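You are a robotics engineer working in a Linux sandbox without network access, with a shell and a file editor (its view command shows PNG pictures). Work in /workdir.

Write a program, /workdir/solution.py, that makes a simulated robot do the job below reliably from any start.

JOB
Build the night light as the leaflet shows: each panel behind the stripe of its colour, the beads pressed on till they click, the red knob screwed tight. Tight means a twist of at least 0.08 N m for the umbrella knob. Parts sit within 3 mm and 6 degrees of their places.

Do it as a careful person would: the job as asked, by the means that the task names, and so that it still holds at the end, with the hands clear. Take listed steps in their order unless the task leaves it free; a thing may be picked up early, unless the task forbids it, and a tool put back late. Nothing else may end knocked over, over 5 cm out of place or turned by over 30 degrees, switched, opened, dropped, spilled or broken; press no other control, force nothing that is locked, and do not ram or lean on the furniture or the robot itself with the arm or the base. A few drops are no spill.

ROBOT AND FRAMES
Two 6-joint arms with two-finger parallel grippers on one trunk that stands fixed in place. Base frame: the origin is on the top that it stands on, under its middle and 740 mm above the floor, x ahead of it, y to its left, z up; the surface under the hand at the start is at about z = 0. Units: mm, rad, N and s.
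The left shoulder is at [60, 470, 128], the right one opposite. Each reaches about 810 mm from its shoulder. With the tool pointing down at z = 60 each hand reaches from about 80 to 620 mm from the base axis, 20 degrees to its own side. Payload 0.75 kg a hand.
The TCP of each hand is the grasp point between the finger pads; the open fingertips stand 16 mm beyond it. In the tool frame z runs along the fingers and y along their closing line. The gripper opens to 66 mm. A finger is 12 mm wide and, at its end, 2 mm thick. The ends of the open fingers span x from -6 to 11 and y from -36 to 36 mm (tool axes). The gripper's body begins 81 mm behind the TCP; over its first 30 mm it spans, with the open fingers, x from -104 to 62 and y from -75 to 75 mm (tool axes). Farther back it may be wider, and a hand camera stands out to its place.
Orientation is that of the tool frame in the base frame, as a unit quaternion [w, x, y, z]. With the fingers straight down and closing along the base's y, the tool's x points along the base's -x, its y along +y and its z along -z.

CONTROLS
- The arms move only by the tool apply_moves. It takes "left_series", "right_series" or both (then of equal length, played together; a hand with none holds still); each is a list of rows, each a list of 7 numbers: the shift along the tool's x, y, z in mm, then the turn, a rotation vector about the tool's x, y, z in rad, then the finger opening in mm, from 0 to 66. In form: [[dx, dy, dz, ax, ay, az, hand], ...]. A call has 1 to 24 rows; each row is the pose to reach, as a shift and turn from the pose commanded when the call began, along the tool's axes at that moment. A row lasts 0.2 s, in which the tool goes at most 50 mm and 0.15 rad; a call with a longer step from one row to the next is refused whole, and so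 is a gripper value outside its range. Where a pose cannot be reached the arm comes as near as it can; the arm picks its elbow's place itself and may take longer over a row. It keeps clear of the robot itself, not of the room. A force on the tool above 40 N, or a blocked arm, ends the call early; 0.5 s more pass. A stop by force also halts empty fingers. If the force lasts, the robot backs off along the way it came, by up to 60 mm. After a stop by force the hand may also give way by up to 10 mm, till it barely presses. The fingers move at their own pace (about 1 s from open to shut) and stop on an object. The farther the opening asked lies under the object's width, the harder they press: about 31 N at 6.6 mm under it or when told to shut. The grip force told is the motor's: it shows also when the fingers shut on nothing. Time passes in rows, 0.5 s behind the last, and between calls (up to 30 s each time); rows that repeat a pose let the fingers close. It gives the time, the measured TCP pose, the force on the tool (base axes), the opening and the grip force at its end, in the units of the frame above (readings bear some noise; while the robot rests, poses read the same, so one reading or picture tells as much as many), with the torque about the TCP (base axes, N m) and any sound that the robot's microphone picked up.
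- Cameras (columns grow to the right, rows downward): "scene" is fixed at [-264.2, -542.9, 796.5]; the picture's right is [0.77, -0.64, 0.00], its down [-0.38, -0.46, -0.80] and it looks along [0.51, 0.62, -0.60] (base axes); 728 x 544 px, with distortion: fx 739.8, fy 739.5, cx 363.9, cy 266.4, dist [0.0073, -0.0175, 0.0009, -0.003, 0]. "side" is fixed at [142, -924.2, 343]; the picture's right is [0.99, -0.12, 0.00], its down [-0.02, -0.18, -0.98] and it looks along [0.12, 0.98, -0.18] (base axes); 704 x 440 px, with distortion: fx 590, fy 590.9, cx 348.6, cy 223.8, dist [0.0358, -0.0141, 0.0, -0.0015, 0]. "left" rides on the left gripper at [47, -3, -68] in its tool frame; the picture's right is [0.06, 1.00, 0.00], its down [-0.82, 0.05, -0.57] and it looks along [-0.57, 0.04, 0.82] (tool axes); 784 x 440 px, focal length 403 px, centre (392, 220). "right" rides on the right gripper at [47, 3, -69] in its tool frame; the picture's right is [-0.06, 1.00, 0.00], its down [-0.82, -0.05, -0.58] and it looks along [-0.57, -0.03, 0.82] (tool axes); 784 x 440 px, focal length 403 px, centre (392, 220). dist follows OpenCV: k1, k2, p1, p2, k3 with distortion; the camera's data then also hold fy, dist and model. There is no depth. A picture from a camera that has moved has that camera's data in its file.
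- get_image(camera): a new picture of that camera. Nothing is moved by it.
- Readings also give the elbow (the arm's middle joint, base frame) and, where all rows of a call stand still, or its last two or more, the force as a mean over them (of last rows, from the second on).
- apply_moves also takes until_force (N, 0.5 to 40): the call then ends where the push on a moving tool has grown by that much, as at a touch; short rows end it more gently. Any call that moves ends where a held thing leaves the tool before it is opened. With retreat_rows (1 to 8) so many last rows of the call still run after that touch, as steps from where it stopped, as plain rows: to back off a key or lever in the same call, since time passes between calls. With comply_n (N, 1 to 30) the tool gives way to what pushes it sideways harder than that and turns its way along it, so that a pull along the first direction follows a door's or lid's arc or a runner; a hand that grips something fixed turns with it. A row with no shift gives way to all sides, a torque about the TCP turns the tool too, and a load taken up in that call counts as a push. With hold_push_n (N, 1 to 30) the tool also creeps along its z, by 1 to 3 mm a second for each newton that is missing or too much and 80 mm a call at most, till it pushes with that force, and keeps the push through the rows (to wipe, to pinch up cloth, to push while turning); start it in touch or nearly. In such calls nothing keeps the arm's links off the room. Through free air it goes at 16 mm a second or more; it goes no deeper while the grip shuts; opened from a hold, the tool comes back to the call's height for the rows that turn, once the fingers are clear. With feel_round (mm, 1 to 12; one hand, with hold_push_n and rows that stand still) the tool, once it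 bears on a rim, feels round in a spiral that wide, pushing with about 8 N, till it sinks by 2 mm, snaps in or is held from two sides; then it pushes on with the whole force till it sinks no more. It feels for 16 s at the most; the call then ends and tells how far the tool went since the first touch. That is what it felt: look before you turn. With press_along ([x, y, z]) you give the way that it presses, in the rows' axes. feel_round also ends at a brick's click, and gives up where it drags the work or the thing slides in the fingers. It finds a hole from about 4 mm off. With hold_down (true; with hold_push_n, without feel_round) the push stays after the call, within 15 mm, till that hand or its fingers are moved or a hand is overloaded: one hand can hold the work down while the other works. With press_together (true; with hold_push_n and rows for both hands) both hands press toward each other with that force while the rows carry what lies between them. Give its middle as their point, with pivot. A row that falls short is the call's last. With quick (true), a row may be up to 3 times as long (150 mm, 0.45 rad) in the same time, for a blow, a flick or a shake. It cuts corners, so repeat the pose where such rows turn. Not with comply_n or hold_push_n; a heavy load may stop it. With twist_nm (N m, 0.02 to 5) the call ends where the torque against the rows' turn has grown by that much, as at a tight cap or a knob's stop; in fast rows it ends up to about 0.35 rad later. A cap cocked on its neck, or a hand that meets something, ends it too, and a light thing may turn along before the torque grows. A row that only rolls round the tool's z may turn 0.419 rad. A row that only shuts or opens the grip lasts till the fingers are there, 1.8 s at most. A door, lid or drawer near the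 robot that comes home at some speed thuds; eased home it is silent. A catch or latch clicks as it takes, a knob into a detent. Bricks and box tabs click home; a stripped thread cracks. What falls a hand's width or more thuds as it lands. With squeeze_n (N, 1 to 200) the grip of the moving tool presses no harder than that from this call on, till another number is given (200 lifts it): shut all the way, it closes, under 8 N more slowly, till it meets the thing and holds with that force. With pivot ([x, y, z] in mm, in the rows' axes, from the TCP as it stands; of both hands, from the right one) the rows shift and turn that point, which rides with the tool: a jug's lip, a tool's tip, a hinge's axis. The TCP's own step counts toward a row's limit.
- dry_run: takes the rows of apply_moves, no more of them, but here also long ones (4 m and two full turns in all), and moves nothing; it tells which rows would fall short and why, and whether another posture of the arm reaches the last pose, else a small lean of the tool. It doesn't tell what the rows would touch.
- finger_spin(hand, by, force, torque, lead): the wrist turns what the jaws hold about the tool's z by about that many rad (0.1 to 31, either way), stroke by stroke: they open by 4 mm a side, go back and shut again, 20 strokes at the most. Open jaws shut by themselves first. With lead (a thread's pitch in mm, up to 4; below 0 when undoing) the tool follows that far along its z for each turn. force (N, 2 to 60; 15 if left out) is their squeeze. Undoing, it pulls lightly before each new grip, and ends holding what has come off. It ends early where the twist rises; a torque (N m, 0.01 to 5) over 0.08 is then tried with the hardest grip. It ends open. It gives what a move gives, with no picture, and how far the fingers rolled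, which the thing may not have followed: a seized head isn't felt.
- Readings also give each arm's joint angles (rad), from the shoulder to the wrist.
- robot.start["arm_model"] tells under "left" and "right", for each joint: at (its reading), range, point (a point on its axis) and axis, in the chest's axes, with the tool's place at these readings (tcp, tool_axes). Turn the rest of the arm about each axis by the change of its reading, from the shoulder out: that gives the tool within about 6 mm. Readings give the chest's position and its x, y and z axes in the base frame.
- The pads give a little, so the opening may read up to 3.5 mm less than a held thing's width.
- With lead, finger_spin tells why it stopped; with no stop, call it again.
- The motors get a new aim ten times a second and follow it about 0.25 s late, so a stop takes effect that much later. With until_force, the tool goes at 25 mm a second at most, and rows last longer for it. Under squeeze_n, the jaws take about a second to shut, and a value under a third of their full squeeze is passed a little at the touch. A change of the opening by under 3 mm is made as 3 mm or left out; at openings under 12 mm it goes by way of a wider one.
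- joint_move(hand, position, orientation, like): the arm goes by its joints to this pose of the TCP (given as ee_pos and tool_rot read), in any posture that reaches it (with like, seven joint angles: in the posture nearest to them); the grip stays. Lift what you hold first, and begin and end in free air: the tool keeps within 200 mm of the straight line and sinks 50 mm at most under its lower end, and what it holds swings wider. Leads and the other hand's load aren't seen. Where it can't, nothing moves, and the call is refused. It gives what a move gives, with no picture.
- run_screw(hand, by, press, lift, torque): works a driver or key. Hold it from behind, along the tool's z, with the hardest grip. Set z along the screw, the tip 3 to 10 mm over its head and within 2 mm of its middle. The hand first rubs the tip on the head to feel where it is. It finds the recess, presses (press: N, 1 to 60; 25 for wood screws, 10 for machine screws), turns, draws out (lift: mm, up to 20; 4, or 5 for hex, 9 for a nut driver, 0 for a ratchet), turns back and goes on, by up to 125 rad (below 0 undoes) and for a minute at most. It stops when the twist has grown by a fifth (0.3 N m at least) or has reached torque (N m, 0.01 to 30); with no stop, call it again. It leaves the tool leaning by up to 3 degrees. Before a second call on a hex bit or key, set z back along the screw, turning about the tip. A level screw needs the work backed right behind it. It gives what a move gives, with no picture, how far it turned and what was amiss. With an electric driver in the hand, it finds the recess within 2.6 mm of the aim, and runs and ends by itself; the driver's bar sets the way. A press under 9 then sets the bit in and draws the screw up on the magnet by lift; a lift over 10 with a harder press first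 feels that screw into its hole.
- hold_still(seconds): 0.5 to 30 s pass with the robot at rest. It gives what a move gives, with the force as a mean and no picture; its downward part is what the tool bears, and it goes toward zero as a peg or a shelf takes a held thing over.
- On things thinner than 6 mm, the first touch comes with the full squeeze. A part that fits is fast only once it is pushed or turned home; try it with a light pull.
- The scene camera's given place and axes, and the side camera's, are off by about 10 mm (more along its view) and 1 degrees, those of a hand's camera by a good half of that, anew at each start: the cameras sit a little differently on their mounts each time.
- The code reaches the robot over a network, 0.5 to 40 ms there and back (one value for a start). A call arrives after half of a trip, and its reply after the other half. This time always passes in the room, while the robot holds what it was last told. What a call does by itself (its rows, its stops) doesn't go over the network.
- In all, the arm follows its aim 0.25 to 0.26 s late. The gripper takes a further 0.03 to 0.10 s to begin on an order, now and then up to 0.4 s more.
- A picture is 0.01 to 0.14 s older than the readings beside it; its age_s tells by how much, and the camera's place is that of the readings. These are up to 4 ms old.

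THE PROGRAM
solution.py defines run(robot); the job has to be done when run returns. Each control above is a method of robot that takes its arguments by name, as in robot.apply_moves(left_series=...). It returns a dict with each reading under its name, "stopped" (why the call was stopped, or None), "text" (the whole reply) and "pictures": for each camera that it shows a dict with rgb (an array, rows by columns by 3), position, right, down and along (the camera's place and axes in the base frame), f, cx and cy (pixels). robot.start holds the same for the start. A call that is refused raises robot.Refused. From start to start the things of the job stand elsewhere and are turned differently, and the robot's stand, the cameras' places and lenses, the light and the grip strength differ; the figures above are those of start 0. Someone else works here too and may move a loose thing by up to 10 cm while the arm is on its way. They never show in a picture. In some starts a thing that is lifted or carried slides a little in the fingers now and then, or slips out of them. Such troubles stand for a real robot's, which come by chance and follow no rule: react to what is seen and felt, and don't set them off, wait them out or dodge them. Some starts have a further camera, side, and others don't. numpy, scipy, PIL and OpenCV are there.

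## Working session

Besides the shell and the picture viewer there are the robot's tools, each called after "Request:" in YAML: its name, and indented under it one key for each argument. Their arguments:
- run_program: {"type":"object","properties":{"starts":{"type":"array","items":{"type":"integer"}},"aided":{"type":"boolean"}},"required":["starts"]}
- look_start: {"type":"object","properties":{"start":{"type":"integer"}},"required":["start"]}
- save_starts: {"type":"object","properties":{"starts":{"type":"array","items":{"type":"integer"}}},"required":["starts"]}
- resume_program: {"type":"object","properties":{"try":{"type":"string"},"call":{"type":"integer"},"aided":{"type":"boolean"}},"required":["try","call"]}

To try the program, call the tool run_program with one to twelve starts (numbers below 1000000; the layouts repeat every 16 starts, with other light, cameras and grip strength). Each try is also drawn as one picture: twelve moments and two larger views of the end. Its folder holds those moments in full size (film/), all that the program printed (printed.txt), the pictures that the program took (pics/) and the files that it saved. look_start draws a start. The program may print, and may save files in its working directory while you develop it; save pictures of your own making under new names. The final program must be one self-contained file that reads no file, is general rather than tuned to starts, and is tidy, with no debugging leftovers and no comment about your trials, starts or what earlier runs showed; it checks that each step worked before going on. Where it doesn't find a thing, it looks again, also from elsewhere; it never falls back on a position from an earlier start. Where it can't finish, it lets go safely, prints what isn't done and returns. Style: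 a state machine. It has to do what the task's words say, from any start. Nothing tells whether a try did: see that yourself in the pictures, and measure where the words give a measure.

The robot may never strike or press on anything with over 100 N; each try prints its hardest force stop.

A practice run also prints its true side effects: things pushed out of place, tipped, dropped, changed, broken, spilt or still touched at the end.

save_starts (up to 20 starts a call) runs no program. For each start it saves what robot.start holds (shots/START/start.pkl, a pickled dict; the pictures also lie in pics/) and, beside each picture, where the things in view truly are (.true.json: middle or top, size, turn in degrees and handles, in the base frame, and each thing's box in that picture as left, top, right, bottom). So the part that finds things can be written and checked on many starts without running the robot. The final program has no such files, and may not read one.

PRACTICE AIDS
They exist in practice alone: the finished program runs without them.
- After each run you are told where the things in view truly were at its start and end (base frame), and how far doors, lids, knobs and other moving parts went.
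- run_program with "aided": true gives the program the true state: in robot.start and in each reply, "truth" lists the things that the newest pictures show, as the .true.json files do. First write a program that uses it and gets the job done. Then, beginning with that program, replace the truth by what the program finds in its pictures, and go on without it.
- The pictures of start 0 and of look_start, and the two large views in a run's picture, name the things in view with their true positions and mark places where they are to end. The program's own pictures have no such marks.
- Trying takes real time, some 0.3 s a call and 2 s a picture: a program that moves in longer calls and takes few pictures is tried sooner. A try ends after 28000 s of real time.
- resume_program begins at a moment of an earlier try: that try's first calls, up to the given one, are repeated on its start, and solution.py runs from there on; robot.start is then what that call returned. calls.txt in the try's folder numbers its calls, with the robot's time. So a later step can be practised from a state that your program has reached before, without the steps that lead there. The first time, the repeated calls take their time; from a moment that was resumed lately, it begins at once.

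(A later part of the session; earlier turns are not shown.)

```bash
cd /workdir; cat src/70_job.py
```

```text
# --------------------------------------------------------------------- job

def leaning(yaw, tilt):
    """The pads' frame with the camera looking toward yaw and the fingers leant by tilt, away from it."""
    return hand_pose(0, yaw, rot(Z * yaw) @ Y * -tilt)


def back_off(kind):
    """How far the hand draws back till its fingertips are well above a part."""
    return max(kind.top - kind.pinch[2] + 14, 55 - kind.pinch[2])


class Job:
    """The state machine: each state does one step and returns the next state."""

    def __init__(self, robot):
        self.robot = robot
        self.arm = Arm(robot, 'left')
        self.bench = None
        self.todo = list(LEAFLET)
        self.part = self.held = self.grasp = None
        self.turn, self.in_hand = np.eye(4), []

    @property
    def kind(self):
        return self.todo[0][0]

    @property
    def load(self):
        return [] if self.held is None else [Body(self.kind.shape, self.arm.hand @ self.held)]

    @property
    def wide(self):
        return min(self.kind.width + 19, OPEN)

    # Getting about.

    def travel(self, goal, opening=None):
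        load = None if self.held is None else Body(self.kind.shape, self.held)
        space = Space(self.arm, self.bench.bodies(), max(self.arm.gap, opening or 0), load)
        way = space.route(self.arm.hand, goal)
        if way is None:
            raise Trouble('there is no free way')
        if self.arm.move(*way, opening=opening):
            raise Trouble('the hand met something')

    def best_hand(self, options, part, back, marks):
        """Of (pose of the hand, cost, tag) the one that is free, handy and lets the camera see the marks."""
        bodies = self.bench.bodies(part)
        space = Space(self.arm, bodies, self.wide)
        spin = self.arm.polar(self.arm.hand)[5]
        best = None
        for hand, cost, tag in sorted(options, key=lambda option: option[1]):
            if best and cost >= best[0]:
                break
            clearance = min(space.clearance(hand), 10)
            if clearance:
                clearance = min(clearance, *(space.clearance(self.arm.backed(hand, by)) for by in (back / 2, back)))
            if clearance:
                own = self.arm.polar(hand)[5]
                cost += 10 / clearance - 1 + 0.15 * abs(own - spin) + 0.1 * own ** 2
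                cost += 5 * (1 - share_in_sight(self.arm.backed(hand, back / 2), marks, bodies))
                if not best or cost < best[0]:
                    best = cost, hand, tag
        return best

    def plan_grasp(self, part):
        kind = part.kind
        tilts = span(kind.tilt, 10 * DEG)
        options = []
        for yaw, tilt in itertools.product(kind.flats if len(kind.flats) else np.arange(24) * 15 * DEG, tilts):
            pinch = rot(Z * yaw) @ kind.pinch
            cost = 4 * abs(tilt) + (kind is ROOF) * np.cos(2 * yaw) ** 2
            options.append((part.pose @ pose(pinch) @ leaning(yaw, tilt) @ inv(PADS), cost, part))
        return self.best_hand(options, part, back_off(kind), carry(part.pose, kind.shape.skin[::9] * [1, 1, 0.8] + 4 * Z))

    def hand_at(self, height):
        """Where the hand has the part that high over its seat."""
        return shifted(self.bench.seat(*self.todo[0]), Z * height) @ self.turn @ inv(self.held)

    def off_seat(self):
        """How far the part in the hand is from its seat."""
        return carry(self.arm.hand, self.held[:3, 3]) - self.bench.seat(*self.todo[0])[:3, 3]

    def check_load(self, view):
        """See how the part lies in the fingers now."""
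        if self.arm.gap < self.kind.width - 3.6:
            raise Trouble('the part is not in the fingers')
        shape, bodies = self.kind.shape, [Body(shape, inv(view.hand) @ frame) for shape, frame in self.bench.bodies()]
        view = view.seen_from(view.hand)
        still = fit([view], shape, self.held, [0.1] * 3 + [0.002] * 3, bodies, (1.5,), PADS)
        play = [2, 0.5, 2, 0.015, 0.04, 0.02]
        moved = fit([view], shape, self.held, play, bodies, (12, 8, 4, 2.5, 1.5), PADS)
        if moved.share > still.share + 0.06:
            self.held, self.in_hand = moved.pose, [view]
        else:
            self.in_hand = self.in_hand[-3:] + [view]
            self.held = fit(self.in_hand, shape, self.held, np.array(play) / 4, bodies, (2.5, 1.5), PADS).pose

    def sight_seat(self):
        view = self.arm.look()
        self.check_load(view)
        self.bench.review([view], *self.todo[0], self.load)

    # The states.

    def start(self):
        park(Arm(self.robot, 'right'))
        plate, views = calibrate(self.arm)
        self.bench = Bench(plate, self.arm.shoulder)
        for lookout in lookouts(self.arm)[1:7][::-1]:
            self.arm.move(lookout)
            views.append(self.arm.look())
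        for kind in (POST, *PANELS, LIGHT, ROOF, KNOB, BEAD):
            self.bench.discover(views, kind)
        return self.choose

    def choose(self):
        if not self.todo:
            return self.finish
        parts = [part for part in self.bench.waiting(self.kind) if part.pose is not None]
        if not parts:
            return self.seek
        plans = [plan for plan in map(self.plan_grasp, parts) if plan]
        if not plans:
            raise Trouble('the part cannot be reached')
        _, self.grasp, self.part = min(plans, key=lambda plan: plan[0])
        return self.approach

    def seek(self):
        views = []
        for lookout in sorted(lookouts(self.arm), key=lambda hand: self.arm.stretch(self.arm.polar(hand), self.arm.polar(self.arm.hand))):
            self.travel(lookout, OPEN)
            views.append(self.arm.look())
            self.bench.discover(views, self.kind)
            if any(part.pose is not None for part in self.bench.waiting(self.kind)):
                return self.choose
        raise Trouble('the part is nowhere to be seen')

    def approach(self):
        part, before = self.part, self.part.pose
        self.travel(self.arm.backed(self.grasp, back_off(self.kind)), self.wide)
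        view = self.arm.look()
        found = locate([view], self.kind, before, 4, self.bench.bodies(part), known=True)
        if found.share < 0.45:
            part.pose = None
            self.bench.discover([view], self.kind, before[:3, 3])
            return self.choose
        part.pose = found.pose
        self.grasp = part.pose @ inv(before) @ self.grasp
        return self.take

    def take(self):
        part, arm = self.part, self.arm
        relative = inv(part.pose) @ self.grasp
        arm.move(arm.backed(self.grasp, 7), stride=20)
        if self.bench.refit([arm.look()], part) < 0.4:
            arm.move(arm.backed(arm.hand, back_off(self.kind)), stride=20)
            part.pose = None
            return self.choose
        arm.move(arm.backed(part.pose @ relative, 1), stride=4)
        self.bench.refit([arm.look()], part)
        arm.grip(0)
        view = arm.look()
        held = inv(view.hand) @ part.pose
        self.held, self.in_hand, part.pose = shifted(held, -Y * held[1, 3]), [], None
        self.check_load(view)
        arm.move(shifted(arm.hand, Z * 22), stride=8)
        self.check_load(arm.look())
        return self.bring

    def bring(self):
        kind, options = self.kind, []
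        hover = kind.entry + 14 + (PIN_TOP - POST_TOP) * (kind in PANELS)
        for yaw in np.arange(0, 2 * np.pi - 0.01, kind.period if kind.period and kind is not KNOB else 15 * DEG):
            self.turn = upright((0, 0, 0), yaw)
            if self.arm.posture(self.hand_at(hover)) is not None:
                options.append((self.hand_at(0), 0, self.turn))
        marks = carry(self.bench.seat(*self.todo[0]), ring(kind.radius, 3, 12))
        best = self.best_hand(options, None, back_off(kind), marks)
        if not best:
            raise Trouble('the seat cannot be reached')
        self.turn = best[2]
        self.travel(self.hand_at(hover))
        self.tries = 0
        return self.line_up

    def line_up(self):
        """Bring the part just over its seat."""
        entry = self.kind.entry
        self.sight_seat()
        for _ in range(4):
            self.arm.move(self.hand_at(entry + 7), stride=5)
            self.sight_seat()
            self.arm.move(self.hand_at(entry + 2), stride=3)
            self.sight_seat()
            if norm(self.off_seat()[:2]) < 0.8:
                break
        return self.insert

    def insert(self):
        arm, entry = self.arm, self.kind.entry
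        for height in sorted({entry - 5, max(entry - 20, -2), -2}, reverse=True):
            arm.move(self.hand_at(height), stride=4 if height > entry - 21 else 10)
            self.sight_seat()
            if self.off_seat()[2] > max(height, 0) + 2.5:
                self.tries += 1
                if self.tries > 3:
                    raise Trouble('it does not go in')
                arm.move(shifted(arm.hand, Z * (entry + 7 - self.off_seat()[2])), stride=8)
                return self.line_up
        return self.release

    def release(self):
        arm, part = self.arm, self.part
        arm.move(arm.hand)
        part.pose, part.slot, self.held = arm.hand @ self.held, self.todo[0][1], None
        arm.grip(self.wide)
        arm.move(arm.backed(arm.hand, back_off(self.kind)), stride=14)
        self.bench.refit([arm.look()], part)
        self.todo.pop(0)
        return self.choose

    def finish(self):
        self.travel(lookouts(self.arm)[0], OPEN)
        return None


def run(robot):
    job = Job(robot)
    state = job.start
    while state:
        state = state()
```

```bash
cd /workdir; cat src/47_motion.py src/50_planning.py
```

```text
class Friction:
    """How far each soft joint trails its command, learned from the moves made so far."""

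    def __init__(self):
        usual = [[0, 0, 3, 0], [-2.6, -2, 1.7, 1.75], [-9.2, 0, 7.6, 0.3],
                 [0, -1.2, 3.6, 0.15], [1, -0.7, 4, 0.1], [1, 0, 3.6, 0]]
        self.values = np.array(usual) / 1000
        self.doubt = np.tile(np.diag([1.5, 0.4, 1, 0.2]) ** 2 / 1e6, (6, 1, 1))

    @staticmethod
    def terms(torque, ways):
        return np.c_[np.ones(6), torque, ways, ways * np.abs(torque)]

    def lag(self, torque, ways):
        return (self.terms(torque, ways) * self.values).sum(1)

    def learn(self, torque, ways, lag, moved):
        for joint, terms in enumerate(self.terms(torque, ways)):
            surprise = lag[joint] - terms @ self.values[joint]
            if moved[joint] and abs(surprise) < 0.02:
                pull = self.doubt[joint] @ terms
                gain = pull / (terms @ pull + 0.002 ** 2)
                self.values[joint] += gain * surprise
                self.doubt[joint] += np.diag([0.15, 0, 0.1, 0]) ** 2 / 1e6 - np.outer(gain, pull)


class Trouble(Exception):
    """A step did not go as it should."""


class Arm:
    """One arm, moved and read in true coordinates."""

    WALL_GAP = 113.0

    def __init__(self, robot, side):
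        start = robot.start
        self.robot, self.side = robot, side
        chest = pose(start['chest position'], np.array(start['chest axes']).T)
        self.chain = Chain(start['arm_model'][side], chest)
        self.shoulder = self.chain.points[1]
        self.friction = Friction()
        self.reply = start
        self.mounts = [inv(self.told_pose()) @ camera_pose(start['pictures'][side])]
        self.calibration = Calibration(self.chain, self.mounts[0])
        self.opening = OPEN
        self.command = None
        self.take(start)

    # What the arm tells.

    def reading(self, name):
        return np.array(self.reply[f'{self.side}_{name}'], float)

    def told_pose(self):
        return pose(self.reading('ee_pos'), Rotation.from_quat(np.roll(self.reading('tool_rot'), -1)).as_matrix())

    def take(self, reply):
        self.reply = reply
        rough = self.reading('joint angles')[JOINTS]
        exact = self.chain.solve(self.told_pose(), rough)
        self.angles = rough if exact is None else exact
        self.gap = float(self.reading('finger_gap'))
        self.force = self.reading('contact_force')
        if 'commanded pose is now the measured' in reply['text']:
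            self.command = self.told_pose()

    @property
    def hand(self):
        return self.calibration.hand(self.angles)

    def angles_at(self, view):
        angles = self.chain.solve(view.told @ inv(self.calibration.told_mount), self.angles)
        return self.angles if angles is None else angles

    def look(self):
        view = View(self.robot.get_image(camera=self.side)['pictures'][self.side])
        self.mounts.append(inv(self.told_pose()) @ view.told)
        self.angles = self.angles_at(view)
        return self.place_view(view, self.angles)

    def place_view(self, view, angles):
        view.hand = self.calibration.hand(angles)
        view.camera = self.calibration.camera(angles)
        view.blockers = fingers_at(view.hand, self.gap)
        return view

    # Where the arm can go.

    def polar(self, hand):
        """A hand's pose as seen from the shoulder: radius, bearing, height, tilt and spin."""
        dx, dy = hand[:2, 3] - self.shoulder[:2]
        bearing = np.arctan2(dy, dx)
        turn = rot(-Z * bearing) @ hand[:3, :3] @ hand_pose(0)[:3, :3]
        tilt = unit(np.cross(Z, turn[:, 2])) * lean_of(turn)
        return np.r_[np.hypot(dx, dy), bearing, hand[2, 3], tilt[:2], yaw_of(rot(-tilt) @ turn)]

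    def from_polar(self, values):
        radius, bearing, z, roll, pitch, spin = values
        return upright((*self.shoulder[:2], 0), bearing) @ hand_pose((radius, 0, z), spin, (roll, pitch, 0))

    def posture(self, hand):
        """The joint angles for a pose, or None if it is out of reach or the arm would hit the wall."""
        _, bearing, *_, spin = self.polar(hand)
        angles = self.calibration.angles(hand, np.array([-bearing, 0.2, 1.8, 0, 1.1, spin]))
        if angles is None:
            return None
        low, high = self.chain.limits
        swing = angles[0] * np.sign(self.shoulder[1])
        heel = (300 * np.sin(-angles[1]) + 20) * np.sin(swing) + 35 * np.cos(swing)
        free = (low + 0.04 < angles).all() and (angles < high - 0.04).all() and angles[2] > 0.5
        return angles if free and heel < self.WALL_GAP else None

    def backed(self, hand, by):
        """The pose drawn back along the fingers, leant a little if the arm cannot get there otherwise."""
        place = self.polar(hand @ pose(-Z * by))
        options = [self.from_polar(place + [0, 0, 0, 0, lean * DEG, 0]) for lean in (0, 4, -4, 8, -8)]
        return next((option for option in options if self.posture(option) is not None), options[0])

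    @staticmethod
    def stretch(first, last):
        """How long the way between two polar poses is, with turns counted at the hand's edge."""
        change = last - first
        return norm(change * [1, max(first[0], last[0]), 1, 90, 90, 60])

    def way_to(self, start, goal, stride):
        """Poses from start to goal, a row apart, slower toward the end."""
        first, last = self.polar(start), self.polar(goal)
        change = last - first
        length = norm(change[:3] * [1, max(first[0], last[0]), 1])
        turn = norm(np.r_[change[3:5], max(abs(change[5]), abs(change[5] + change[1]))])
        count = int(np.ceil(max(length / stride, turn / 0.13, 1)))
        stops = np.arange(1, count + 1) / count
        if length / count > 12 or turn / count > 0.05:
            stops = np.r_[stops[:-1], 1 - 0.3 / count, 1]
        return [self.from_polar(first + stop * (last - first)) for stop in stops]

    # Moving.

    def jump(self, goal):
        """Go by the joints; afterwards the commanded pose is known exactly."""
        angles = self.posture(goal)
        if angles is None:
            raise Trouble('a pose is out of reach')
        ways = np.sign(angles - self.angles)
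        command = self.chain.forward(angles + self.friction.lag(self.chain.weight(angles), ways))
        quaternion = np.roll(Rotation.from_matrix(command[:3, :3]).as_quat(), 1)
        self.command = command
        self.take(self.robot.joint_move(hand=self.side, position=command[:3, 3].tolist(),
                                        orientation=quaternion.tolist(), like=np.insert(angles, 2, 0).tolist()))

    def play(self, commands, **options):
        """Send commanded poses as rows; returns why the call was stopped, if it was."""
        for first in range(0, len(commands), 24):
            lot = commands[first:first + 24]
            rows = [[*untwist(inv(self.command) @ command).tolist(), float(self.opening)] for command in lot]
            reply = self.robot.apply_moves(**{f'{self.side}_series': rows}, **options)
            self.command = lot[-1]
            self.take(reply)
            if reply['stopped']:
                return reply['stopped']
        return None

    def move(self, *goals, stride=36.0, opening=None, extra=0.0, **options):
        """Go through the goals, with the joints' sag and friction made up for."""
        self.opening = self.opening if opening is None else opening
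        commands, angles, start = [], self.angles, self.hand
        for goal in goals:
            path = self.way_to(start, goal, stride)
            for hand in path:
                ahead = self.calibration.angles(hand, angles)
                if ahead is None:
                    raise Trouble('a move leads out of reach')
                ways = np.clip((ahead - angles) * len(path) / 0.0008, -1, 1)
                lag = self.friction.lag(self.chain.weight(ahead), ways)
                commands += self.rows_to(commands[-1] if commands else self.command,
                                         self.chain.forward(ahead + lag + extra))
                angles = ahead
            start = goal
        before = self.angles
        stopped = self.play(commands, **options)
        if not stopped and not options:
            moved = (self.angles - before) * ways > 0.004
            self.friction.learn(self.chain.weight(angles), ways, angles + lag + extra - self.angles, moved)
        return stopped

    @staticmethod
    def rows_to(start, end):
        step = untwist(inv(start) @ end)
        count = int(max(norm(step[:3]) / 49, norm(step[3:]) / 0.147)) + 1
        return [start @ twist(step * (k + 1) / count) for k in range(count)]

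    def grip(self, opening, **options):
        self.opening = opening
        self.play([self.command], **options)


# ---------------------------------------------------------------- planning

class Space:
    """The free room for the hand, and what it carries, among some bodies."""

    CELL, ORIGIN, SIZE = 2.0, np.array([-300, -500]), (600, 620)
    MARGINS = (1, 3, 6, 10, 16)

    def __init__(self, arm, bodies, opening, load=None):
        self.arm = arm
        heights = np.full(self.SIZE, -99, np.float32)
        solids = [carry(frame, solid) for shape, frame in bodies for solid in shape.solids]
        for solid in sorted(solids, key=lambda corners: corners[:, 2].max()):
            cv2.fillConvexPoly(heights, cv2.convexHull(self.cells(solid)[:, ::-1].copy()), solid[:, 2].max())
        discs = [cv2.getStructuringElement(cv2.MORPH_ELLIPSE, (margin | 1,) * 2) for margin in self.MARGINS]
        self.levels = np.array([np.maximum(cv2.dilate(heights, disc) + margin, 0.1 * margin ** 2 * (margin > 6) + 1)
                                for disc, margin in zip(discs, self.MARGINS)])
        moving = fingers_at(np.eye(4), opening) + ([load] if load else [])
        self.points = np.vstack([PALM] + [carry(frame, shape.skin) for shape, frame in moving])

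    def cells(self, points):
        cells = ((points[:, :2] - self.ORIGIN) / self.CELL).round()
        return np.clip(cells, 0, np.array(self.SIZE) - 1).astype(np.int32)

    def clearance(self, hand):
        """The widest of the margins that the hand keeps there; 0 if it touches or cannot get there."""
        points = carry(hand, self.points)
        x, y = self.cells(points).T
        kept = (points[:, 2] > self.levels[:, x, y]).all(1).sum()
        return self.MARGINS[kept - 1] if kept and self.arm.posture(hand) is not None else 0

    def passable(self, stops, margin):
        """Whether the way through these polar poses keeps the margin, less of it near its ends."""
        for first, last in zip(stops, stops[1:]):
            count = int(self.arm.stretch(first, last) / 12) + 1
            for place in np.linspace(last, first, count, endpoint=False):
                leeway = min(self.arm.stretch(place, stops[0]), self.arm.stretch(place, stops[-1]))
                if self.clearance(self.arm.from_polar(place)) < min(margin, max(leeway / 4 - 2, 1)):
                    return False
        return True

    def route(self, start, goal):
        """The poses to go through, up and over whatever stands between; None if there is no way."""
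        first, last = self.arm.polar(start), self.arm.polar(goal)

        @functools.cache
        def stop(share, aside, height):
            place = first + share * (last - first) + [aside, 0, 0, 0, 0, 0]
            for place[2] in np.arange(max(height, place[2]), place[2] - 1, -15):
                if self.arm.posture(self.arm.from_polar(place)) is not None:
                    break
            return place

        ways = [[first, last]]
        for early, late, aside, height in itertools.product((0, 0.15, 0.4), (1, 0.85, 0.6), (0, 60, -60), range(90, 300, 25)):
            ways.append([first, stop(early, aside * (early > 0), height), stop(late, aside * (late < 1), height), last])
        ways.sort(key=lambda stops: sum(map(self.arm.stretch, stops, stops[1:])))
        for margin, stops in itertools.product((16, 10, 6), ways):
            if self.passable(stops, margin):
                return [self.arm.from_polar(place) for before, place in zip(stops, stops[1:])
                        if place is last or self.arm.stretch(before, place) > 1]
        return None


def share_in_sight(hand, points, bodies):
    """How many of the points no body would hide from the hand's camera."""
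    eye, hidden = carry(hand, CAMERA_PLACE), np.zeros(len(points), bool)
    for shape, frame in bodies:
        hidden |= shape.hides(carry(inv(frame), eye), carry(inv(frame), points))
    return 1 - hidden.mean()


def aimed(target, yaw, tilt, distance):
    """The pose of the hand from which its camera has the target well in the picture."""
    hand = hand_pose(0, yaw, rot(Z * yaw) @ np.r_[tilt, 0])
    return shifted(hand, target - carry(hand, CAMERA_PLACE + distance * rot(Y * -21 * DEG) @ Z))
```

```bash
cd /workdir; cat src/10_geometry.py src/20_shapes.py src/25_parts.py
```

```text
import collections
import copy
import dataclasses
import functools
import itertools

import cv2
import numpy as np
from scipy.spatial import ConvexHull
from scipy.spatial.transform import Rotation

# ---------------------------------------------------------------- geometry

X, Y, Z = np.eye(3)
DEG = np.pi / 180
QUARTER = np.pi / 2


def rot(vector):
    return cv2.Rodrigues(np.asarray(vector, float))[0]


def pose(place=(0, 0, 0), turn=(0, 0, 0)):
    """A 4 x 4 pose from a place and a rotation vector or matrix."""
    result = np.eye(4)
    result[:3, :3] = turn if np.ndim(turn) == 2 else rot(turn)
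    result[:3, 3] = place
    return result


def upright(place, yaw=0.0):
    return pose(place, Z * yaw)


def inv(frame):
    return pose(-frame[:3, :3].T @ frame[:3, 3], frame[:3, :3].T)


def carry(frame, points):
    return np.asarray(points, float) @ frame[:3, :3].T + frame[:3, 3]


def twist(six):
    return pose(six[:3], six[3:])


def untwist(frame):
    return np.r_[frame[:3, 3], Rotation.from_matrix(frame[:3, :3]).as_rotvec()]


def adjoint(frame):
    """Turns a small twist along the frame's axes into one along the axes it is given in."""
    turn = frame[:3, :3]
    return np.block([[turn, np.cross(np.eye(3), frame[:3, 3]) @ turn], [0 * turn, turn]])


def shifted(frame, by):
    return pose(by) @ frame


def yaw_of(frame):
    return np.arctan2(frame[1, 0], frame[0, 0])


def lean_of(frame):
    return np.arccos(np.clip(frame[2, 2], -1, 1))


def wrap(angle, period=2 * np.pi):
    return (angle + period / 2) % period - period / 2


def norm(vector):
    return np.linalg.norm(vector, axis=-1)


def unit(vector):
    return vector / (norm(vector)[..., None] + 1e-12)


def grid(*axes):
    return np.stack(np.meshgrid(*axes, indexing='ij'), -1).reshape(-1, len(axes))


def span(reach, step):
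    return np.arange(-round(reach / step), round(reach / step) + 1) * float(step)


def hand_pose(place, yaw=0.0, tilt=(0, 0, 0)):
    """Fingers down, camera looking toward yaw, then tilted about the base's axes."""
    return pose(place, rot(tilt) @ rot(Z * yaw) @ np.diag([-1.0, 1.0, -1.0]))


# ------------------------------------------------------------------ shapes

def box(low, high):
    return grid(*zip(low, high))


def ring(radius, z, sides=32, centre=(0, 0), phase=0.0):
    angles = phase + np.arange(sides) * 2 * np.pi / sides
    return np.c_[centre[0] + radius * np.cos(angles), centre[1] + radius * np.sin(angles),
                 np.full(sides, float(z))]


def turned(*profile, sides=32, phase=0.0):
    """The corners of a turned body from (radius, height) pairs."""
    return np.vstack([ring(radius, z, sides, phase=phase) for radius, z in profile])


def rectangle(x0, y0, x1, y1, z):
    return np.array([(x0, y0, z), (x1, y0, z), (x1, y1, z), (x0, y1, z)], float)


def four_times(corners):
    return [carry(upright((0, 0, 0), k * QUARTER), corners) for k in range(4)]


class Shape:
    """A rigid thing: convex solids that hide what is behind them, and edges to look for.

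    An edge sample is a row of: place, direction, the normals of its two faces, the way out
    of the thing, the colour change on going in, and its kind.
    """

    SMOOTH, CREASE, MARK = range(3)

    def __init__(self, tone=(0, 0, 0)):
        self.tone = tone
        self.hulls, self.solids, self.corners = [], [], np.zeros((0, 3))
        self.edges = np.zeros((0, 19))

    def line(self, start, end, faces, out, tone, kind, step=None):
        start, end = np.asarray(start, float), np.asarray(end, float)
        length = norm(end - start)
        trim = min(0.7 + length / 80, length / 2)
        count = int((length - 2 * trim) / (step or 0.35 * np.sqrt(length))) + 1
        stops = np.linspace(trim, length - trim, count) if count > 1 else np.array([length / 2])
        way = (end - start) / length
        rest = np.r_[way, faces[0], faces[1], out, unit(np.asarray(tone, float)), kind]
        rows = np.c_[start + stops[:, None] * way, np.tile(rest, (count, 1))]
        self.edges = np.vstack([self.edges, rows])
        return self

    def mark(self, corners, tone, step=None):
        """The outline, anticlockwise, of a patch or hole in a face that looks up."""
        for start, end in zip(corners, np.roll(corners, -1, 0)):
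            self.line(start, end, (Z, Z), unit(np.cross(end - start, Z)), tone, self.MARK, step)
        return self

    def solid(self, corners, edges=True, tone=None, crease=50 * DEG):
        hull = ConvexHull(corners)
        planes = hull.equations
        self.hulls.append(planes[np.unique(planes.round(5), axis=0, return_index=True)[1]])
        self.solids.append(corners[hull.vertices])
        self.corners = np.vstack(self.solids)
        for face, (tips, others) in enumerate(zip(hull.simplices, hull.neighbors)):
            for k, other in enumerate(others):
                one, two = planes[face, :3], planes[other, :3]
                if edges and other > face and one @ two < 0.99999:
                    kind = self.CREASE if one @ two < np.cos(crease) else self.SMOOTH
                    self.line(*corners[np.delete(tips, k)], (one, two), unit(one + two),
                              self.tone if tone is None else tone, kind)
        return self

    def done(self):
        """Drop the edges along which two solids join."""
        touching = sum(depth_in(hull, self.edges[:, :3]) > -0.05 for hull in self.hulls)
        self.edges = self.edges[touching < 2]
        return self

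    def hides(self, eye, points, grown=0.0):
        """Which of the points lie behind the shape as seen from eye (all in its frame)."""
        hidden = np.zeros(len(points), bool)
        rays = points - eye
        short = 1 - 0.4 / norm(rays)
        for hull in self.hulls:
            rate = rays @ hull[:, :3].T
            rate[np.abs(rate) < 1e-9] = 1e-9
            cut = (grown - hull[:, :3] @ eye - hull[:, 3]) / rate
            enter = np.where(rate < 0, cut, 0).max(1)
            leave = np.where(rate > 0, cut, 1).min(1)
            hidden |= enter < np.minimum(leave, short)
        return hidden

    def skin(self):
        """Points all over its surface."""
        low, high = self.corners.min(0) - 3, self.corners.max(0) + 4
        points, found = grid(*map(np.arange, low, high, [5] * 3)), [self.corners]
        for hull in self.hulls:
            heights = points @ hull[:, :3].T + hull[:, 3]
            near = np.abs(heights.max(1)) < 3
            found.append(points[near] - hull[heights[near].argmax(1), :3] * heights[near].max(1)[:, None])
        points = np.vstack(found)
        return points[np.max([depth_in(hull, points) for hull in self.hulls], 0) > -0.2]


def depth_in(hull, points):
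    return -(points @ hull[:, :3].T + hull[:, 3]).max(1)


Body = collections.namedtuple('Body', 'shape pose')


# ------------------------------------------------------------------- parts

WOOD = np.array([220, 175, 120.0])
DARKER = (-1, -1, -1)
STRIPES = {'blue': (60, 100, 200), 'green': (80, 165, 70), 'yellow': (228, 200, 60), 'pink': (235, 150, 185)}
PLATE_TOP, POCKET_DEPTH = 18.0, 12.0
CORNER = 42.0
POST_TOP, PIN_TOP = 90.0, 107.0
ROOF_THICKNESS, BOSS_TOP, STUD_TOP = 6.0, 20.0, 30.0


def make_plate():
    """The base; its frame is on the top face, with x toward the blue stripe."""
    shape = Shape()
    for k, colour in enumerate(STRIPES.values()):
        turn = upright((0, 0, 0), k * QUARTER)
        shape.line(*carry(turn, [(60, -52, 0), (60, 52, 0)]), (Z, Z), turn[:3, 0], (1, 1, 1), Shape.MARK, 3)
        shape.mark(carry(turn, rectangle(49.2, -28.05, 57.2, 28.05, 0.7)), np.log(colour / WOOD), 2)
        shape.mark(carry(turn, rectangle(35.6, 35.6, 48.4, 48.4, 0)), DARKER, 2)
    return shape.mark(ring(20.05, 0, 48), DARKER)


def make_post():
    """Its frame is on the shoulder above the tenon."""
    shape = Shape()
    for rib in four_times(np.vstack([box((2.43, 2.43, 0), (9.12, 9.12, 89.07)), rectangle(3.37, 3.37, 8.18, 8.18, POST_TOP)])):
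        shape.solid(rib, crease=30 * DEG)
    shape.solid(box((-4.3, -4.3, 0), (4.3, 4.3, 89)))
    shape.solid(turned((3.05, 89), (3.05, 104), (1.4, PIN_TOP + 0.1), sides=20))
    return shape.solid(np.vstack([box((-6, -6, -11), (6, 6, 0)), rectangle(-5, -5, 5, 5, -12)])).done()


def make_panel():
    return Shape().solid(np.vstack([box((-36.45, -2.05, 3), (36.45, 2.05, 89)), rectangle(-33.45, -2.05, 33.45, 2.05, 0)]))


def make_light():
    shape = Shape().solid(turned((17, 0), (19, 2), (19, 26.4), (17, 28.4)))
    return shape.solid(turned((5.5, 28.4), (6.4, 33), (3, 41)), tone=(0.6, 0.4, -1)).done()


def make_roof():
    shape = Shape().solid(np.vstack([ring(6.5, z, centre=corner) for corner in grid([-53.5, 53.5], [-53.5, 53.5])
                                     for z in (0, ROOF_THICKNESS)]))
    for corner in grid([-CORNER, CORNER], [-CORNER, CORNER]):
        shape.mark(ring(3.7, ROOF_THICKNESS, 16, corner), DARKER)
    shape.solid(turned((12, ROOF_THICKNESS), (12, BOSS_TOP)))
    return shape.solid(turned((2.9, BOSS_TOP), (2.9, 29), (2, STUD_TOP), sides=16), tone=(-1, 0, 1)).done()


def make_bead():
    return Shape((-1, 0.5, 0.5)).solid(turned((7.95, 0), (7.95, 12.4), (7.6, 14), (4, 17)))


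def make_knob():
    """Its frame has the corners of the umbrella on its axes."""
    shape = Shape((1, -0.5, -0.5)).solid(turned((22.9, 9.3), (22.9, 18.8), (16.1, 25.1), (6, 29.1), sides=8), crease=35 * DEG)
    return shape.solid(turned((10, 0), (10, 9.3))).solid(turned((1.6, 29.1), (1.6, 35), sides=12)).done()


PLATE = make_plate()


def block(half_x, half_y, low, high):
    return Shape().solid(box((-half_x, -half_y, low), (half_x, half_y, high)), False)


JIG = block(73, 73, -18, -9).solid(box((-60, -60, -9), (60, 60, -0.7)), False)
TRUNK = Shape().solid(turned((55, 0), (55, 110)), False).solid(turned((32, 110), (32, 600)), False)
ARM_FOOT = Shape().solid(turned((105, 0), (105, 14)), False).solid(turned((65, 14), (65, 170)), False)


@dataclasses.dataclass(eq=False)
class Kind:
    """A kind of part, and how it is found, held and fitted."""

    name: str
    shape: Shape
    signs: list             # points at which it shows a colour, or must not show it
    width: float            # between the fingers
    pinch: tuple            # where the pads take it
    entry: float            # how far above its seat it first meets it
    level: float = 0.0      # the height of its seat over the base
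    period: float = 0.0     # the turn after which it looks the same; 0 if it is round
    flats: tuple = ()       # the turns of the hand that put the pads on faces; any if empty
    tilt: float = 0.0       # how far the hand may lean in taking it
    rest: float = 0.0       # the height of its frame where it waits
    rack: Shape = None      # the piece of rack that it waits in

    @property
    def radius(self):
        return norm(self.shape.corners[:, :2]).max()

    @property
    def top(self):
        return self.shape.corners[:, 2].max()


POST = Kind('post', make_post(),
            [(np.vstack([ring(6, 88, 4), ring(4, 70, 4), [(0, 0, 98)]]), 'timber', True),
             (np.vstack([ring(5, 20, 4), ring(5, 45, 4)]), 'timber', True),
             (np.vstack([ring(20, 100, 8), ring(6, 122, 3)]), 'wood', False)],
            width=18, pinch=(0, 0, 50), entry=12, period=QUARTER, flats=np.arange(4) * QUARTER,
            rest=16, rack=block(26, 26, -16, -0.7))
PANELS = [Kind(f'{colour} panel', make_panel(),
               [(grid(span(30, 15), [0], [68, 76, 84]), colour, True), (grid([-43, 43], [0], [84]), colour, False),
                (grid(span(30, 30), [0], [99]), colour, False)],
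               width=4, pinch=(-11, 0, 70), entry=POST_TOP, period=np.pi, flats=(0, np.pi),
               rest=3, rack=block(49, 22, -3, 9)) for colour in STRIPES]
LIGHT = Kind('light', make_light(), [(ring(2.5, 34, 4), 'flame', True), (ring(14, 27, 8), 'pale', True)],
             width=38, pinch=(0, 0, 21), entry=POCKET_DEPTH, level=-POCKET_DEPTH, tilt=20 * DEG)
ROOF = Kind('roof', make_roof(),
            [(np.vstack(four_times(grid([53], [-53, -25, 0, 25], [6]))), 'wood', True), (ring(25, 6, 8), 'wood', True),
             (np.vstack(four_times(grid([70], [-45, 0, 45], [0]))), 'wood', False)],
            width=24, pinch=(0, 0, 15), entry=PIN_TOP - POST_TOP, level=POST_TOP, period=QUARTER, tilt=40 * DEG)
BEAD = Kind('bead', make_bead(), [(ring(4, 9, 6), 'teal', True), (ring(19, 9, 8), 'teal', False)],
            width=16, pinch=(0, 0, 10), entry=PIN_TOP - POST_TOP - ROOF_THICKNESS,
            level=POST_TOP + ROOF_THICKNESS, tilt=40 * DEG)
KNOB = Kind('knob', make_knob(), [(ring(16, 18, 8), 'red', True), (ring(34, 18, 8), 'red', False)],
            width=42.5, pinch=(0, 0, 16), entry=STUD_TOP - BOSS_TOP, level=POST_TOP + BOSS_TOP, period=np.pi / 4,
            flats=(np.arange(8) + 0.5) * np.pi / 4, tilt=30 * DEG)

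OPEN = 66.0
PADS = pose((3.5, 0, 9))
CAMERA_PLACE = np.array([47.0, -3.0, -69.0])


def make_finger(side):
    """One finger in the tool's frame, with the jaws shut."""
    flip = np.array([1.0, side, 1.0])
    shape = Shape()
    shape.solid(flip * np.vstack([rectangle(-1.3, 0, 8.8, 1.7, 14.75), rectangle(-17.6, 4.4, 17.3, 21.5, -30)]), False)
    shape.solid(flip * np.vstack([rectangle(-17.6, 4.4, 19, 23, -28), rectangle(-26, 5, 32, 27, -36),
                                  rectangle(-31, 6, 36, 28, -47), rectangle(-27, 6, 30, 28, -81)]), False)
    for start, end, out in (((8.76, -0.07, 14.75), (-1.33, -0.07, 14.75), -Y),
                            ((8.58, 1.72, 14.75), (14.41, 14.98, -15), X + Y),
                            ((-1.33, -0.07, 14.75), (-17.57, 4.42, -30), -X - Y)):
        eye = unit(CAMERA_PLACE)
        shape.line(flip * start, flip * end, (eye, eye), unit(flip * out), DARKER, Shape.MARK, 1.5)
    return shape


FINGERS = {side: make_finger(side) for side in (-1, 1)}
PALM = np.vstack([grid(np.linspace(-104, 62, 30), span(75, 5), [-81]), grid(np.linspace(35, 70, 8), span(20, 5), [-55])])


def fingers_at(hand, gap):
    return [Body(shape, hand @ pose(Y * side * gap / 2)) for side, shape in FINGERS.items()]


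def finger_outline(gap):
    shape = Shape()
    for finger, frame in fingers_at(np.eye(4), gap):
        shape.edges = np.vstack([shape.edges, finger.edges + np.r_[frame[:3, 3], np.zeros(16)]])
    return shape
```

```bash
cd /workdir; cat src/30_vision.py src/35_colour.py src/37_finder.py
```

```text
# ------------------------------------------------------------------ vision

def camera_pose(picture):
    axes = np.array([picture['right'], picture['down'], picture['along']], float).T
    u, _, v = np.linalg.svd(axes)
    return pose(picture['position'], u @ v)


class View:
    """A picture, where it was taken from, and the bodies of the hand that were in front."""

    def __init__(self, picture, camera=None, hand=None, blockers=()):
        self.image = cv2.GaussianBlur(np.asarray(picture['rgb'], np.float32), (0, 0), 0.6)
        self.size = np.array(self.image.shape[1::-1])
        self.focal = picture['f']
        self.centre = np.array([picture['cx'], picture['cy']]) - 0.5
        self.told = camera_pose(picture)
        self.camera = self.told if camera is None else camera
        self.hand, self.blockers = hand, list(blockers)
        self.usable = np.ones(self.image.shape[:2], bool)

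    def seen_from(self, frame):
        """The same picture with its poses given in another frame."""
        view, back = copy.copy(self), inv(frame)
        view.camera, view.hand = back @ self.camera, back @ self.hand
        view.blockers = [Body(shape, back @ place) for shape, place in self.blockers]
        return view

    def pixels(self, local):
        return local[..., :2] / np.maximum(local[..., 2:], 1e-3) * self.focal + self.centre

    def project(self, points):
        return self.pixels(carry(inv(self.camera), points))

    def on_level(self, pixels, z):
        """Where the rays through these pixels meet the level z."""
        flat = (np.asarray(pixels, float) - self.centre) / self.focal
        rays = np.concatenate([flat, np.ones_like(flat[..., :1])], -1) @ self.camera[:3, :3].T
        return self.camera[:3, 3] + rays * (z - self.camera[2, 3]) / rays[..., 2:]

    def inside(self, pixels, margin=3):
        return ((pixels > margin) & (pixels < self.size - 1 - margin)).all(-1)

    def sees(self, points, others=()):
        """Which points are in the picture and not behind the hand or the other bodies."""
        pixels = self.project(points)
        seen = self.inside(pixels)
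        seen[seen] = self.usable[tuple(pixels[seen].round().astype(int).T[::-1])]
        for shape, frame in [*self.blockers, *others]:
            back = inv(frame)
            seen[seen] = ~shape.hides(carry(back, self.camera[:3, 3]), carry(back, points[seen]), 0.6)
        return seen

    @staticmethod
    def sample(image, pixels, how=cv2.INTER_LINEAR):
        pixels = np.asarray(pixels, np.float32)
        return cv2.remap(image, pixels[..., 0], pixels[..., 1], how, borderMode=cv2.BORDER_REPLICATE)

    def colours(self):
        """Masks of the parts' colours, and as 'clear' of what the hand does not hide."""
        width, height = self.size
        flat = (grid(np.arange(2, height, 4), np.arange(2, width, 4))[:, ::-1] - self.centre) / self.focal
        clear = self.sees(carry(self.camera, np.c_[flat, np.ones(len(flat))] * 300))
        clear = cv2.resize(clear.reshape(height // 4, -1).astype(np.uint8), (width, height))
        return {name: (mask * clear).astype(np.uint8) * 255 for name, mask in {**colour_masks(self), 'clear': 1}.items()}


Edges = collections.namedtuple('Edges', 'points normals tones')
Fit = collections.namedtuple('Fit', 'pose share count information')


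def visible_edges(view, shape, frame, others=()):
    """The edge samples that should show, with their normals in the picture, pointing in."""
    to_camera = inv(view.camera) @ frame
    eye = inv(to_camera)[:3, 3]
    rows = shape.edges
    sight = unit(eye - rows[:, :3])
    one, two = (sight * rows[:, 6:9]).sum(1), (sight * rows[:, 9:12]).sum(1)
    outline = (one > 0) != (two > 0)
    wanted = outline | ((np.minimum(one, two) > 0.08) & (rows[:, 18] != Shape.SMOOTH))
    wanted &= norm(np.cross(sight, rows[:, 3:6])) > 0.15
    rows, outline = rows[wanted], outline[wanted]
    shown = view.sees(carry(frame, rows[:, :3]), others) & ~shape.hides(eye, rows[:, :3], -0.03)
    rows, outline = rows[shown], outline[shown]
    pixels = view.pixels(carry(to_camera, rows[:, :3]))
    along = unit(view.pixels(carry(to_camera, rows[:, :3] + 0.1 * rows[:, 3:6])) - pixels)
    outward = view.pixels(carry(to_camera, rows[:, :3] + 0.1 * rows[:, 12:15])) - pixels
    normals = along[:, ::-1] * [-1, 1]
    normals[(normals * outward).sum(1) > 0] *= -1
    toned = outline | (rows[:, 18] == Shape.MARK)
    return Edges(rows[:, :3], normals, rows[:, 15:18] * toned[:, None])


def contrast(outer, inner, tones):
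    """How strong each edge is for its brightness; zero where the colour changes the wrong way."""
    change = np.log((np.maximum(inner, 0) + 20) / (np.maximum(outer, 0) + 20))
    return norm(change) * ((change * tones).sum(-1) > -0.025)


def match_edges(view, edges, to_camera, reach):
    """For each sample the place of the best edge within reach pixels, and whether one is."""
    pixels = view.pixels(carry(to_camera, edges.points))
    steps = span(reach + 1.5, 0.5)
    line = pixels[:, None] + steps[:, None] * edges.normals[:, None]
    along = (edges.normals[:, ::-1] * [-1, 1])[:, None]
    colours = sum(view.sample(view.image, line + k * along, cv2.INTER_CUBIC) for k in (-1, 0, 1)) / 3
    strength = norm(colours[:, 4:] - colours[:, :-4])
    before, peak, after = strength[:, :-2], strength[:, 1:-1], strength[:, 2:]
    steps = steps[3:-3]
    clear = contrast(colours[:, 1:-5], colours[:, 5:-1], edges.tones[:, None])
    clear *= (peak >= after) & (peak > before) & (peak > 5) & (clear > 0.05)
    worth = np.sqrt(clear) * np.exp(-0.75 * (steps / reach) ** 2)
    best = np.arange(len(worth)), worth.argmax(1)
    bend = before[best] - 2 * peak[best] + after[best] - 1e-9
    offset = steps[best[1]] + 0.5 * np.clip(0.5 * (before[best] - after[best]) / bend, -1, 1)
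    return pixels + offset[:, None] * edges.normals, worth[best] > 0


def misfit(view, to_camera, points, normals, targets):
    """The samples' distances from their edges, and how a twist of the thing changes them."""
    local = carry(to_camera, points)
    errors = ((targets - view.pixels(local)) * normals).sum(1)
    slope = np.c_[normals, -(normals * local[:, :2]).sum(1) / local[:, 2]] * view.focal / local[:, 2:]
    slope = slope @ to_camera[:3, :3]
    return errors, np.c_[slope, np.cross(points, slope)]


def fit(views, shape, start, spread, others=(), reaches=(4, 2.5, 1.5, 1.5), about=None):
    """Move a shape from start till its edges lie on those of the pictures.

    spread says how far it may be off (mm, rad) along and about the axes of the frame about,
    which are its own unless given.
    """
    scale = (np.eye(6) if about is None else adjoint(inv(about) @ start)) / np.maximum(spread, 1e-4)[:, None]
    stiffness = scale.T @ scale
    frame = start
    for reach in reaches:
        found, count = [], 0
        for view in views:
            edges = visible_edges(view, shape, frame, others)
            count += len(edges.points)
            if len(edges.points):
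                targets, hit = match_edges(view, edges, inv(view.camera) @ frame, reach)
                found.append((view, edges.points[hit], edges.normals[hit], targets[hit]))
        if not found:
            return Fit(start, 0.0, 0, stiffness)
        for _ in range(3):
            parts = [misfit(view, inv(view.camera) @ frame, *rest) for view, *rest in found]
            errors, slopes = (np.concatenate(column) for column in zip(*parts))
            weights = 1.5 / (1 + (errors / max(0.7, reach / 2)) ** 2) ** 2
            information = slopes.T @ (slopes * weights[:, None]) + stiffness
            pull = slopes.T @ (weights * errors) - stiffness @ untwist(inv(start) @ frame)
            frame = frame @ twist(np.linalg.solve(information, pull))
    return Fit(frame, (np.abs(errors) < 0.8).sum() / count, count, information)


def search(views, shape, start, twists, blur, others=(), about=None):
    """Of the poses that the twists lead to, the one whose edges the pictures bear out best."""
    about = start if about is None else about
    turns = Rotation.from_rotvec(twists[:, 3:]).as_matrix()
    worth = np.zeros(len(twists))
    for view in views:
        edges = visible_edges(view, shape, start, others)
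        some = slice(None, None, len(edges.points) // 250 + 1)
        points, normals, tones = (column[some] for column in edges)
        if not len(points):
            continue
        soft = np.log(cv2.GaussianBlur(view.image, (0, 0), blur) + 20)
        to_camera, points = inv(view.camera) @ about, carry(inv(about) @ start, points)
        for first in range(0, len(twists), 2000):
            lot = slice(first, first + 2000)
            moved = points @ turns[lot].transpose(0, 2, 1) + twists[lot, None, :3]
            pixels = view.pixels(carry(to_camera, moved)).astype(np.float32)
            step = (normals * blur).astype(np.float32)
            change = view.sample(soft, pixels + step) - view.sample(soft, pixels - step)
            strength = np.sqrt(np.einsum('ijk,ijk->ij', change, change))
            strength *= (np.einsum('ijk,jk->ij', change, tones) > -0.025) & view.inside(pixels)
            worth[lot] += (strength / (strength + 0.25)).sum(1)
    worth -= 1e-4 * norm(twists)
    return about @ twist(twists[worth.argmax()]) @ inv(about) @ start


def twist_grid(**reaches):
    """Twists on a grid; x, y, z shift and rx, ry, rz turn, each given as (reach, step)."""
    return grid(*[span(*reaches.get(name, (0, 1))) for name in ('x', 'y', 'z', 'rx', 'ry', 'rz')])


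# Each colour's hue and hue tolerance (degrees) and its range of saturation.
HUES = {'wood': (33, 11, 0.16, 0.68), 'yellow': (50, 12, 0.58, 1), 'green': (108, 32, 0.33, 1),
        'teal': (174, 16, 0.4, 1), 'blue': (218, 20, 0.42, 1), 'pink': (335, 16, 0.2, 0.8),
        'red': (0, 10, 0.48, 1), 'timber': (31, 10, 0.33, 0.8), 'flame': (44, 12, 0.14, 0.6), 'pale': (0, 181, -1, 0.14)}


def colour_masks(view):
    """Which pixels have which colour, judged against the grey of the table."""
    some = view.image[::6, ::6].reshape(-1, 3)
    plain = some[(some.max(1) > 60) & (np.ptp(some, axis=1) < 0.25 * some.max(1))]
    grey = np.median(plain, 0) if len(plain) > 50 else np.full(3, 150.0)
    hue, saturation, value = cv2.split(cv2.cvtColor((view.image / grey).astype(np.float32), cv2.COLOR_RGB2HSV))
    masks = {name: (np.abs(wrap(hue - centre, 360)) < width) & (saturation > low) & (saturation <= high) & (value > 0.14)
             for name, (centre, width, low, high) in HUES.items()}
    masks['wood'] &= value > 0.55
    masks['timber'] &= value > 0.3
    masks['pale'] &= value > 0.85
    return masks


def mask_dark_fingers(view):
    """Before the camera's seat is known, the fingers are told by their colour."""
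    dark = (view.image.max(2) < 55) & (np.ptp(view.image, axis=2) < 13)
    square = np.ones((9, 9), np.uint8)
    view.usable = cv2.dilate(cv2.morphologyEx(dark.astype(np.uint8), cv2.MORPH_OPEN, square), square) == 0
    view.blockers = []
    return view


def spot_plate(view):
    """A rough pose of the base from the colours of its stripes."""
    masks = colour_masks(view)
    spots = {name: carry(upright((0, 0, 0), k * QUARTER), grid([53], span(24, 8), [0])) for k, name in enumerate(STRIPES)}
    spots['wood'] = np.vstack(four_times(grid([32], [-20, 0, 20], [0])))
    wood = np.argwhere(masks['wood'][::3, ::3])[:, ::-1] * 3
    places = np.unique((view.on_level(wood, PLATE_TOP) / 5).round(), axis=0) * 5
    places = places[norm(places - view.camera[:3, 3]) < 600]
    if not len(places):
        return np.eye(4)
    yaws = np.arange(48) * np.pi / 24
    worth = np.zeros((len(yaws), len(places)))
    for name, points in spots.items():
        mask = cv2.GaussianBlur(cv2.dilate(masks[name].astype(np.float32), np.ones((7, 7))), (0, 0), 2)
        for row, yaw in zip(worth, yaws):
            row += view.sample(mask, view.project(places[:, None] + points @ rot(Z * yaw).T)).mean(1) / len(spots)
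    turn, place = np.unravel_index(worth.argmax(), worth.shape)
    return upright((*places[place, :2], PLATE_TOP), yaws[turn])


def sight_plate(view, guess, reach):
    """Fit the base in one picture whose camera pose is only roughly known."""
    start = search([view], PLATE, guess, twist_grid(x=(reach, 1.5), y=(reach, 1.5)), 3)
    return fit([view], PLATE, start, np.r_[30, 30, 30, 0.1, 0.1, 0.1], reaches=(12, 8, 5, 3, 2, 1.5))


def vote(views, signs, places, yaw=0.0):
    """For each place, how well the pictures that show it agree with a kind's colours."""
    votes, voters = np.zeros(len(places)), np.full(len(places), 0.3)
    for view, first in itertools.product(views, range(0, len(places), 20000)):
        lot = slice(first, first + 20000)
        worth, shown = 1.0, True
        for points, colour, wanted in signs:
            pixels = view.project(places[lot, None] + points @ rot(Z * yaw).T)
            clear = view.sample(view.colours['clear'], pixels).mean(1)
            share = view.sample(view.colours[colour], pixels).mean(1) / (clear + 1)
            worth = worth * (share if wanted else 1 - share)
            shown = shown & (clear > 128) if wanted else shown
        votes[lot] += worth * shown
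        voters[lot] += shown
    return votes / voters


def candidates(views, kind, places):
    """Rough poses at which the pictures show a kind's colours, the likeliest first."""
    places = np.c_[places, np.full(len(places), kind.rest)]
    points, colour, _ = kind.signs[0]
    places = places[vote(views, [(ring(4, points[:, 2].mean(), 3), colour, True)], places) > 0.08]
    if not len(places):
        return
    yaws = np.arange(0, kind.period - 0.01, 10 * DEG) if kind.radius > 30 else [0.0]
    worth = np.array([vote(views, kind.signs, places, yaw) for yaw in yaws])
    while worth.max() > 0.22:
        turn, place = np.unravel_index(worth.argmax(), worth.shape)
        yield upright(places[place], yaws[turn]), worth.max()
        worth[:, norm(places - places[place]) < max(kind.radius, 15)] = 0


def nearest_views(views, shape, frame, count):
    """The pictures that show a thing best."""
    points = carry(frame, shape.corners[::len(shape.corners) // 20 + 1])
    worth = [view.sees(points).mean() ** 2 / norm(view.camera[:3, 3] - frame[:3, 3]) for view in views]
    return [views[k] for k in np.argsort(worth)[::-1][:count] if worth[k] > 0]


def locate(views, kind, guess, reach, others=(), known=False):
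    """Fit a standing part that is within reach mm of the guess; its turn may be known or not."""
    views = nearest_views(views, kind.shape, guess, 6)
    if not views:
        return Fit(guess, 0.0, 0, np.zeros((6, 6)))
    pixel = min(norm(view.camera[:3, 3] - guess[:3, 3]) / view.focal for view in views)
    large = kind.radius > 30
    turns = [0.0] if known or large or not kind.period else np.arange(0, kind.period - 0.01, 15 * DEG)
    twists = twist_grid(x=(reach, 1.2), y=(reach, 1.2), rz=(0.09 * large, 0.03))
    spread = np.r_[3, 3, 1, 0.006, 0.006, 0.15 * bool(kind.period)]
    fits = []
    for turn in turns:
        start = search(views, kind.shape, guess @ pose(turn=Z * turn), twists, max(1.0, 0.8 / pixel), others)
        fits.append(fit(views, kind.shape, start, spread, others, reaches=(5, 3, 2, 1.5, 1.5)))
    return max(fits, key=lambda found: found.share)
```

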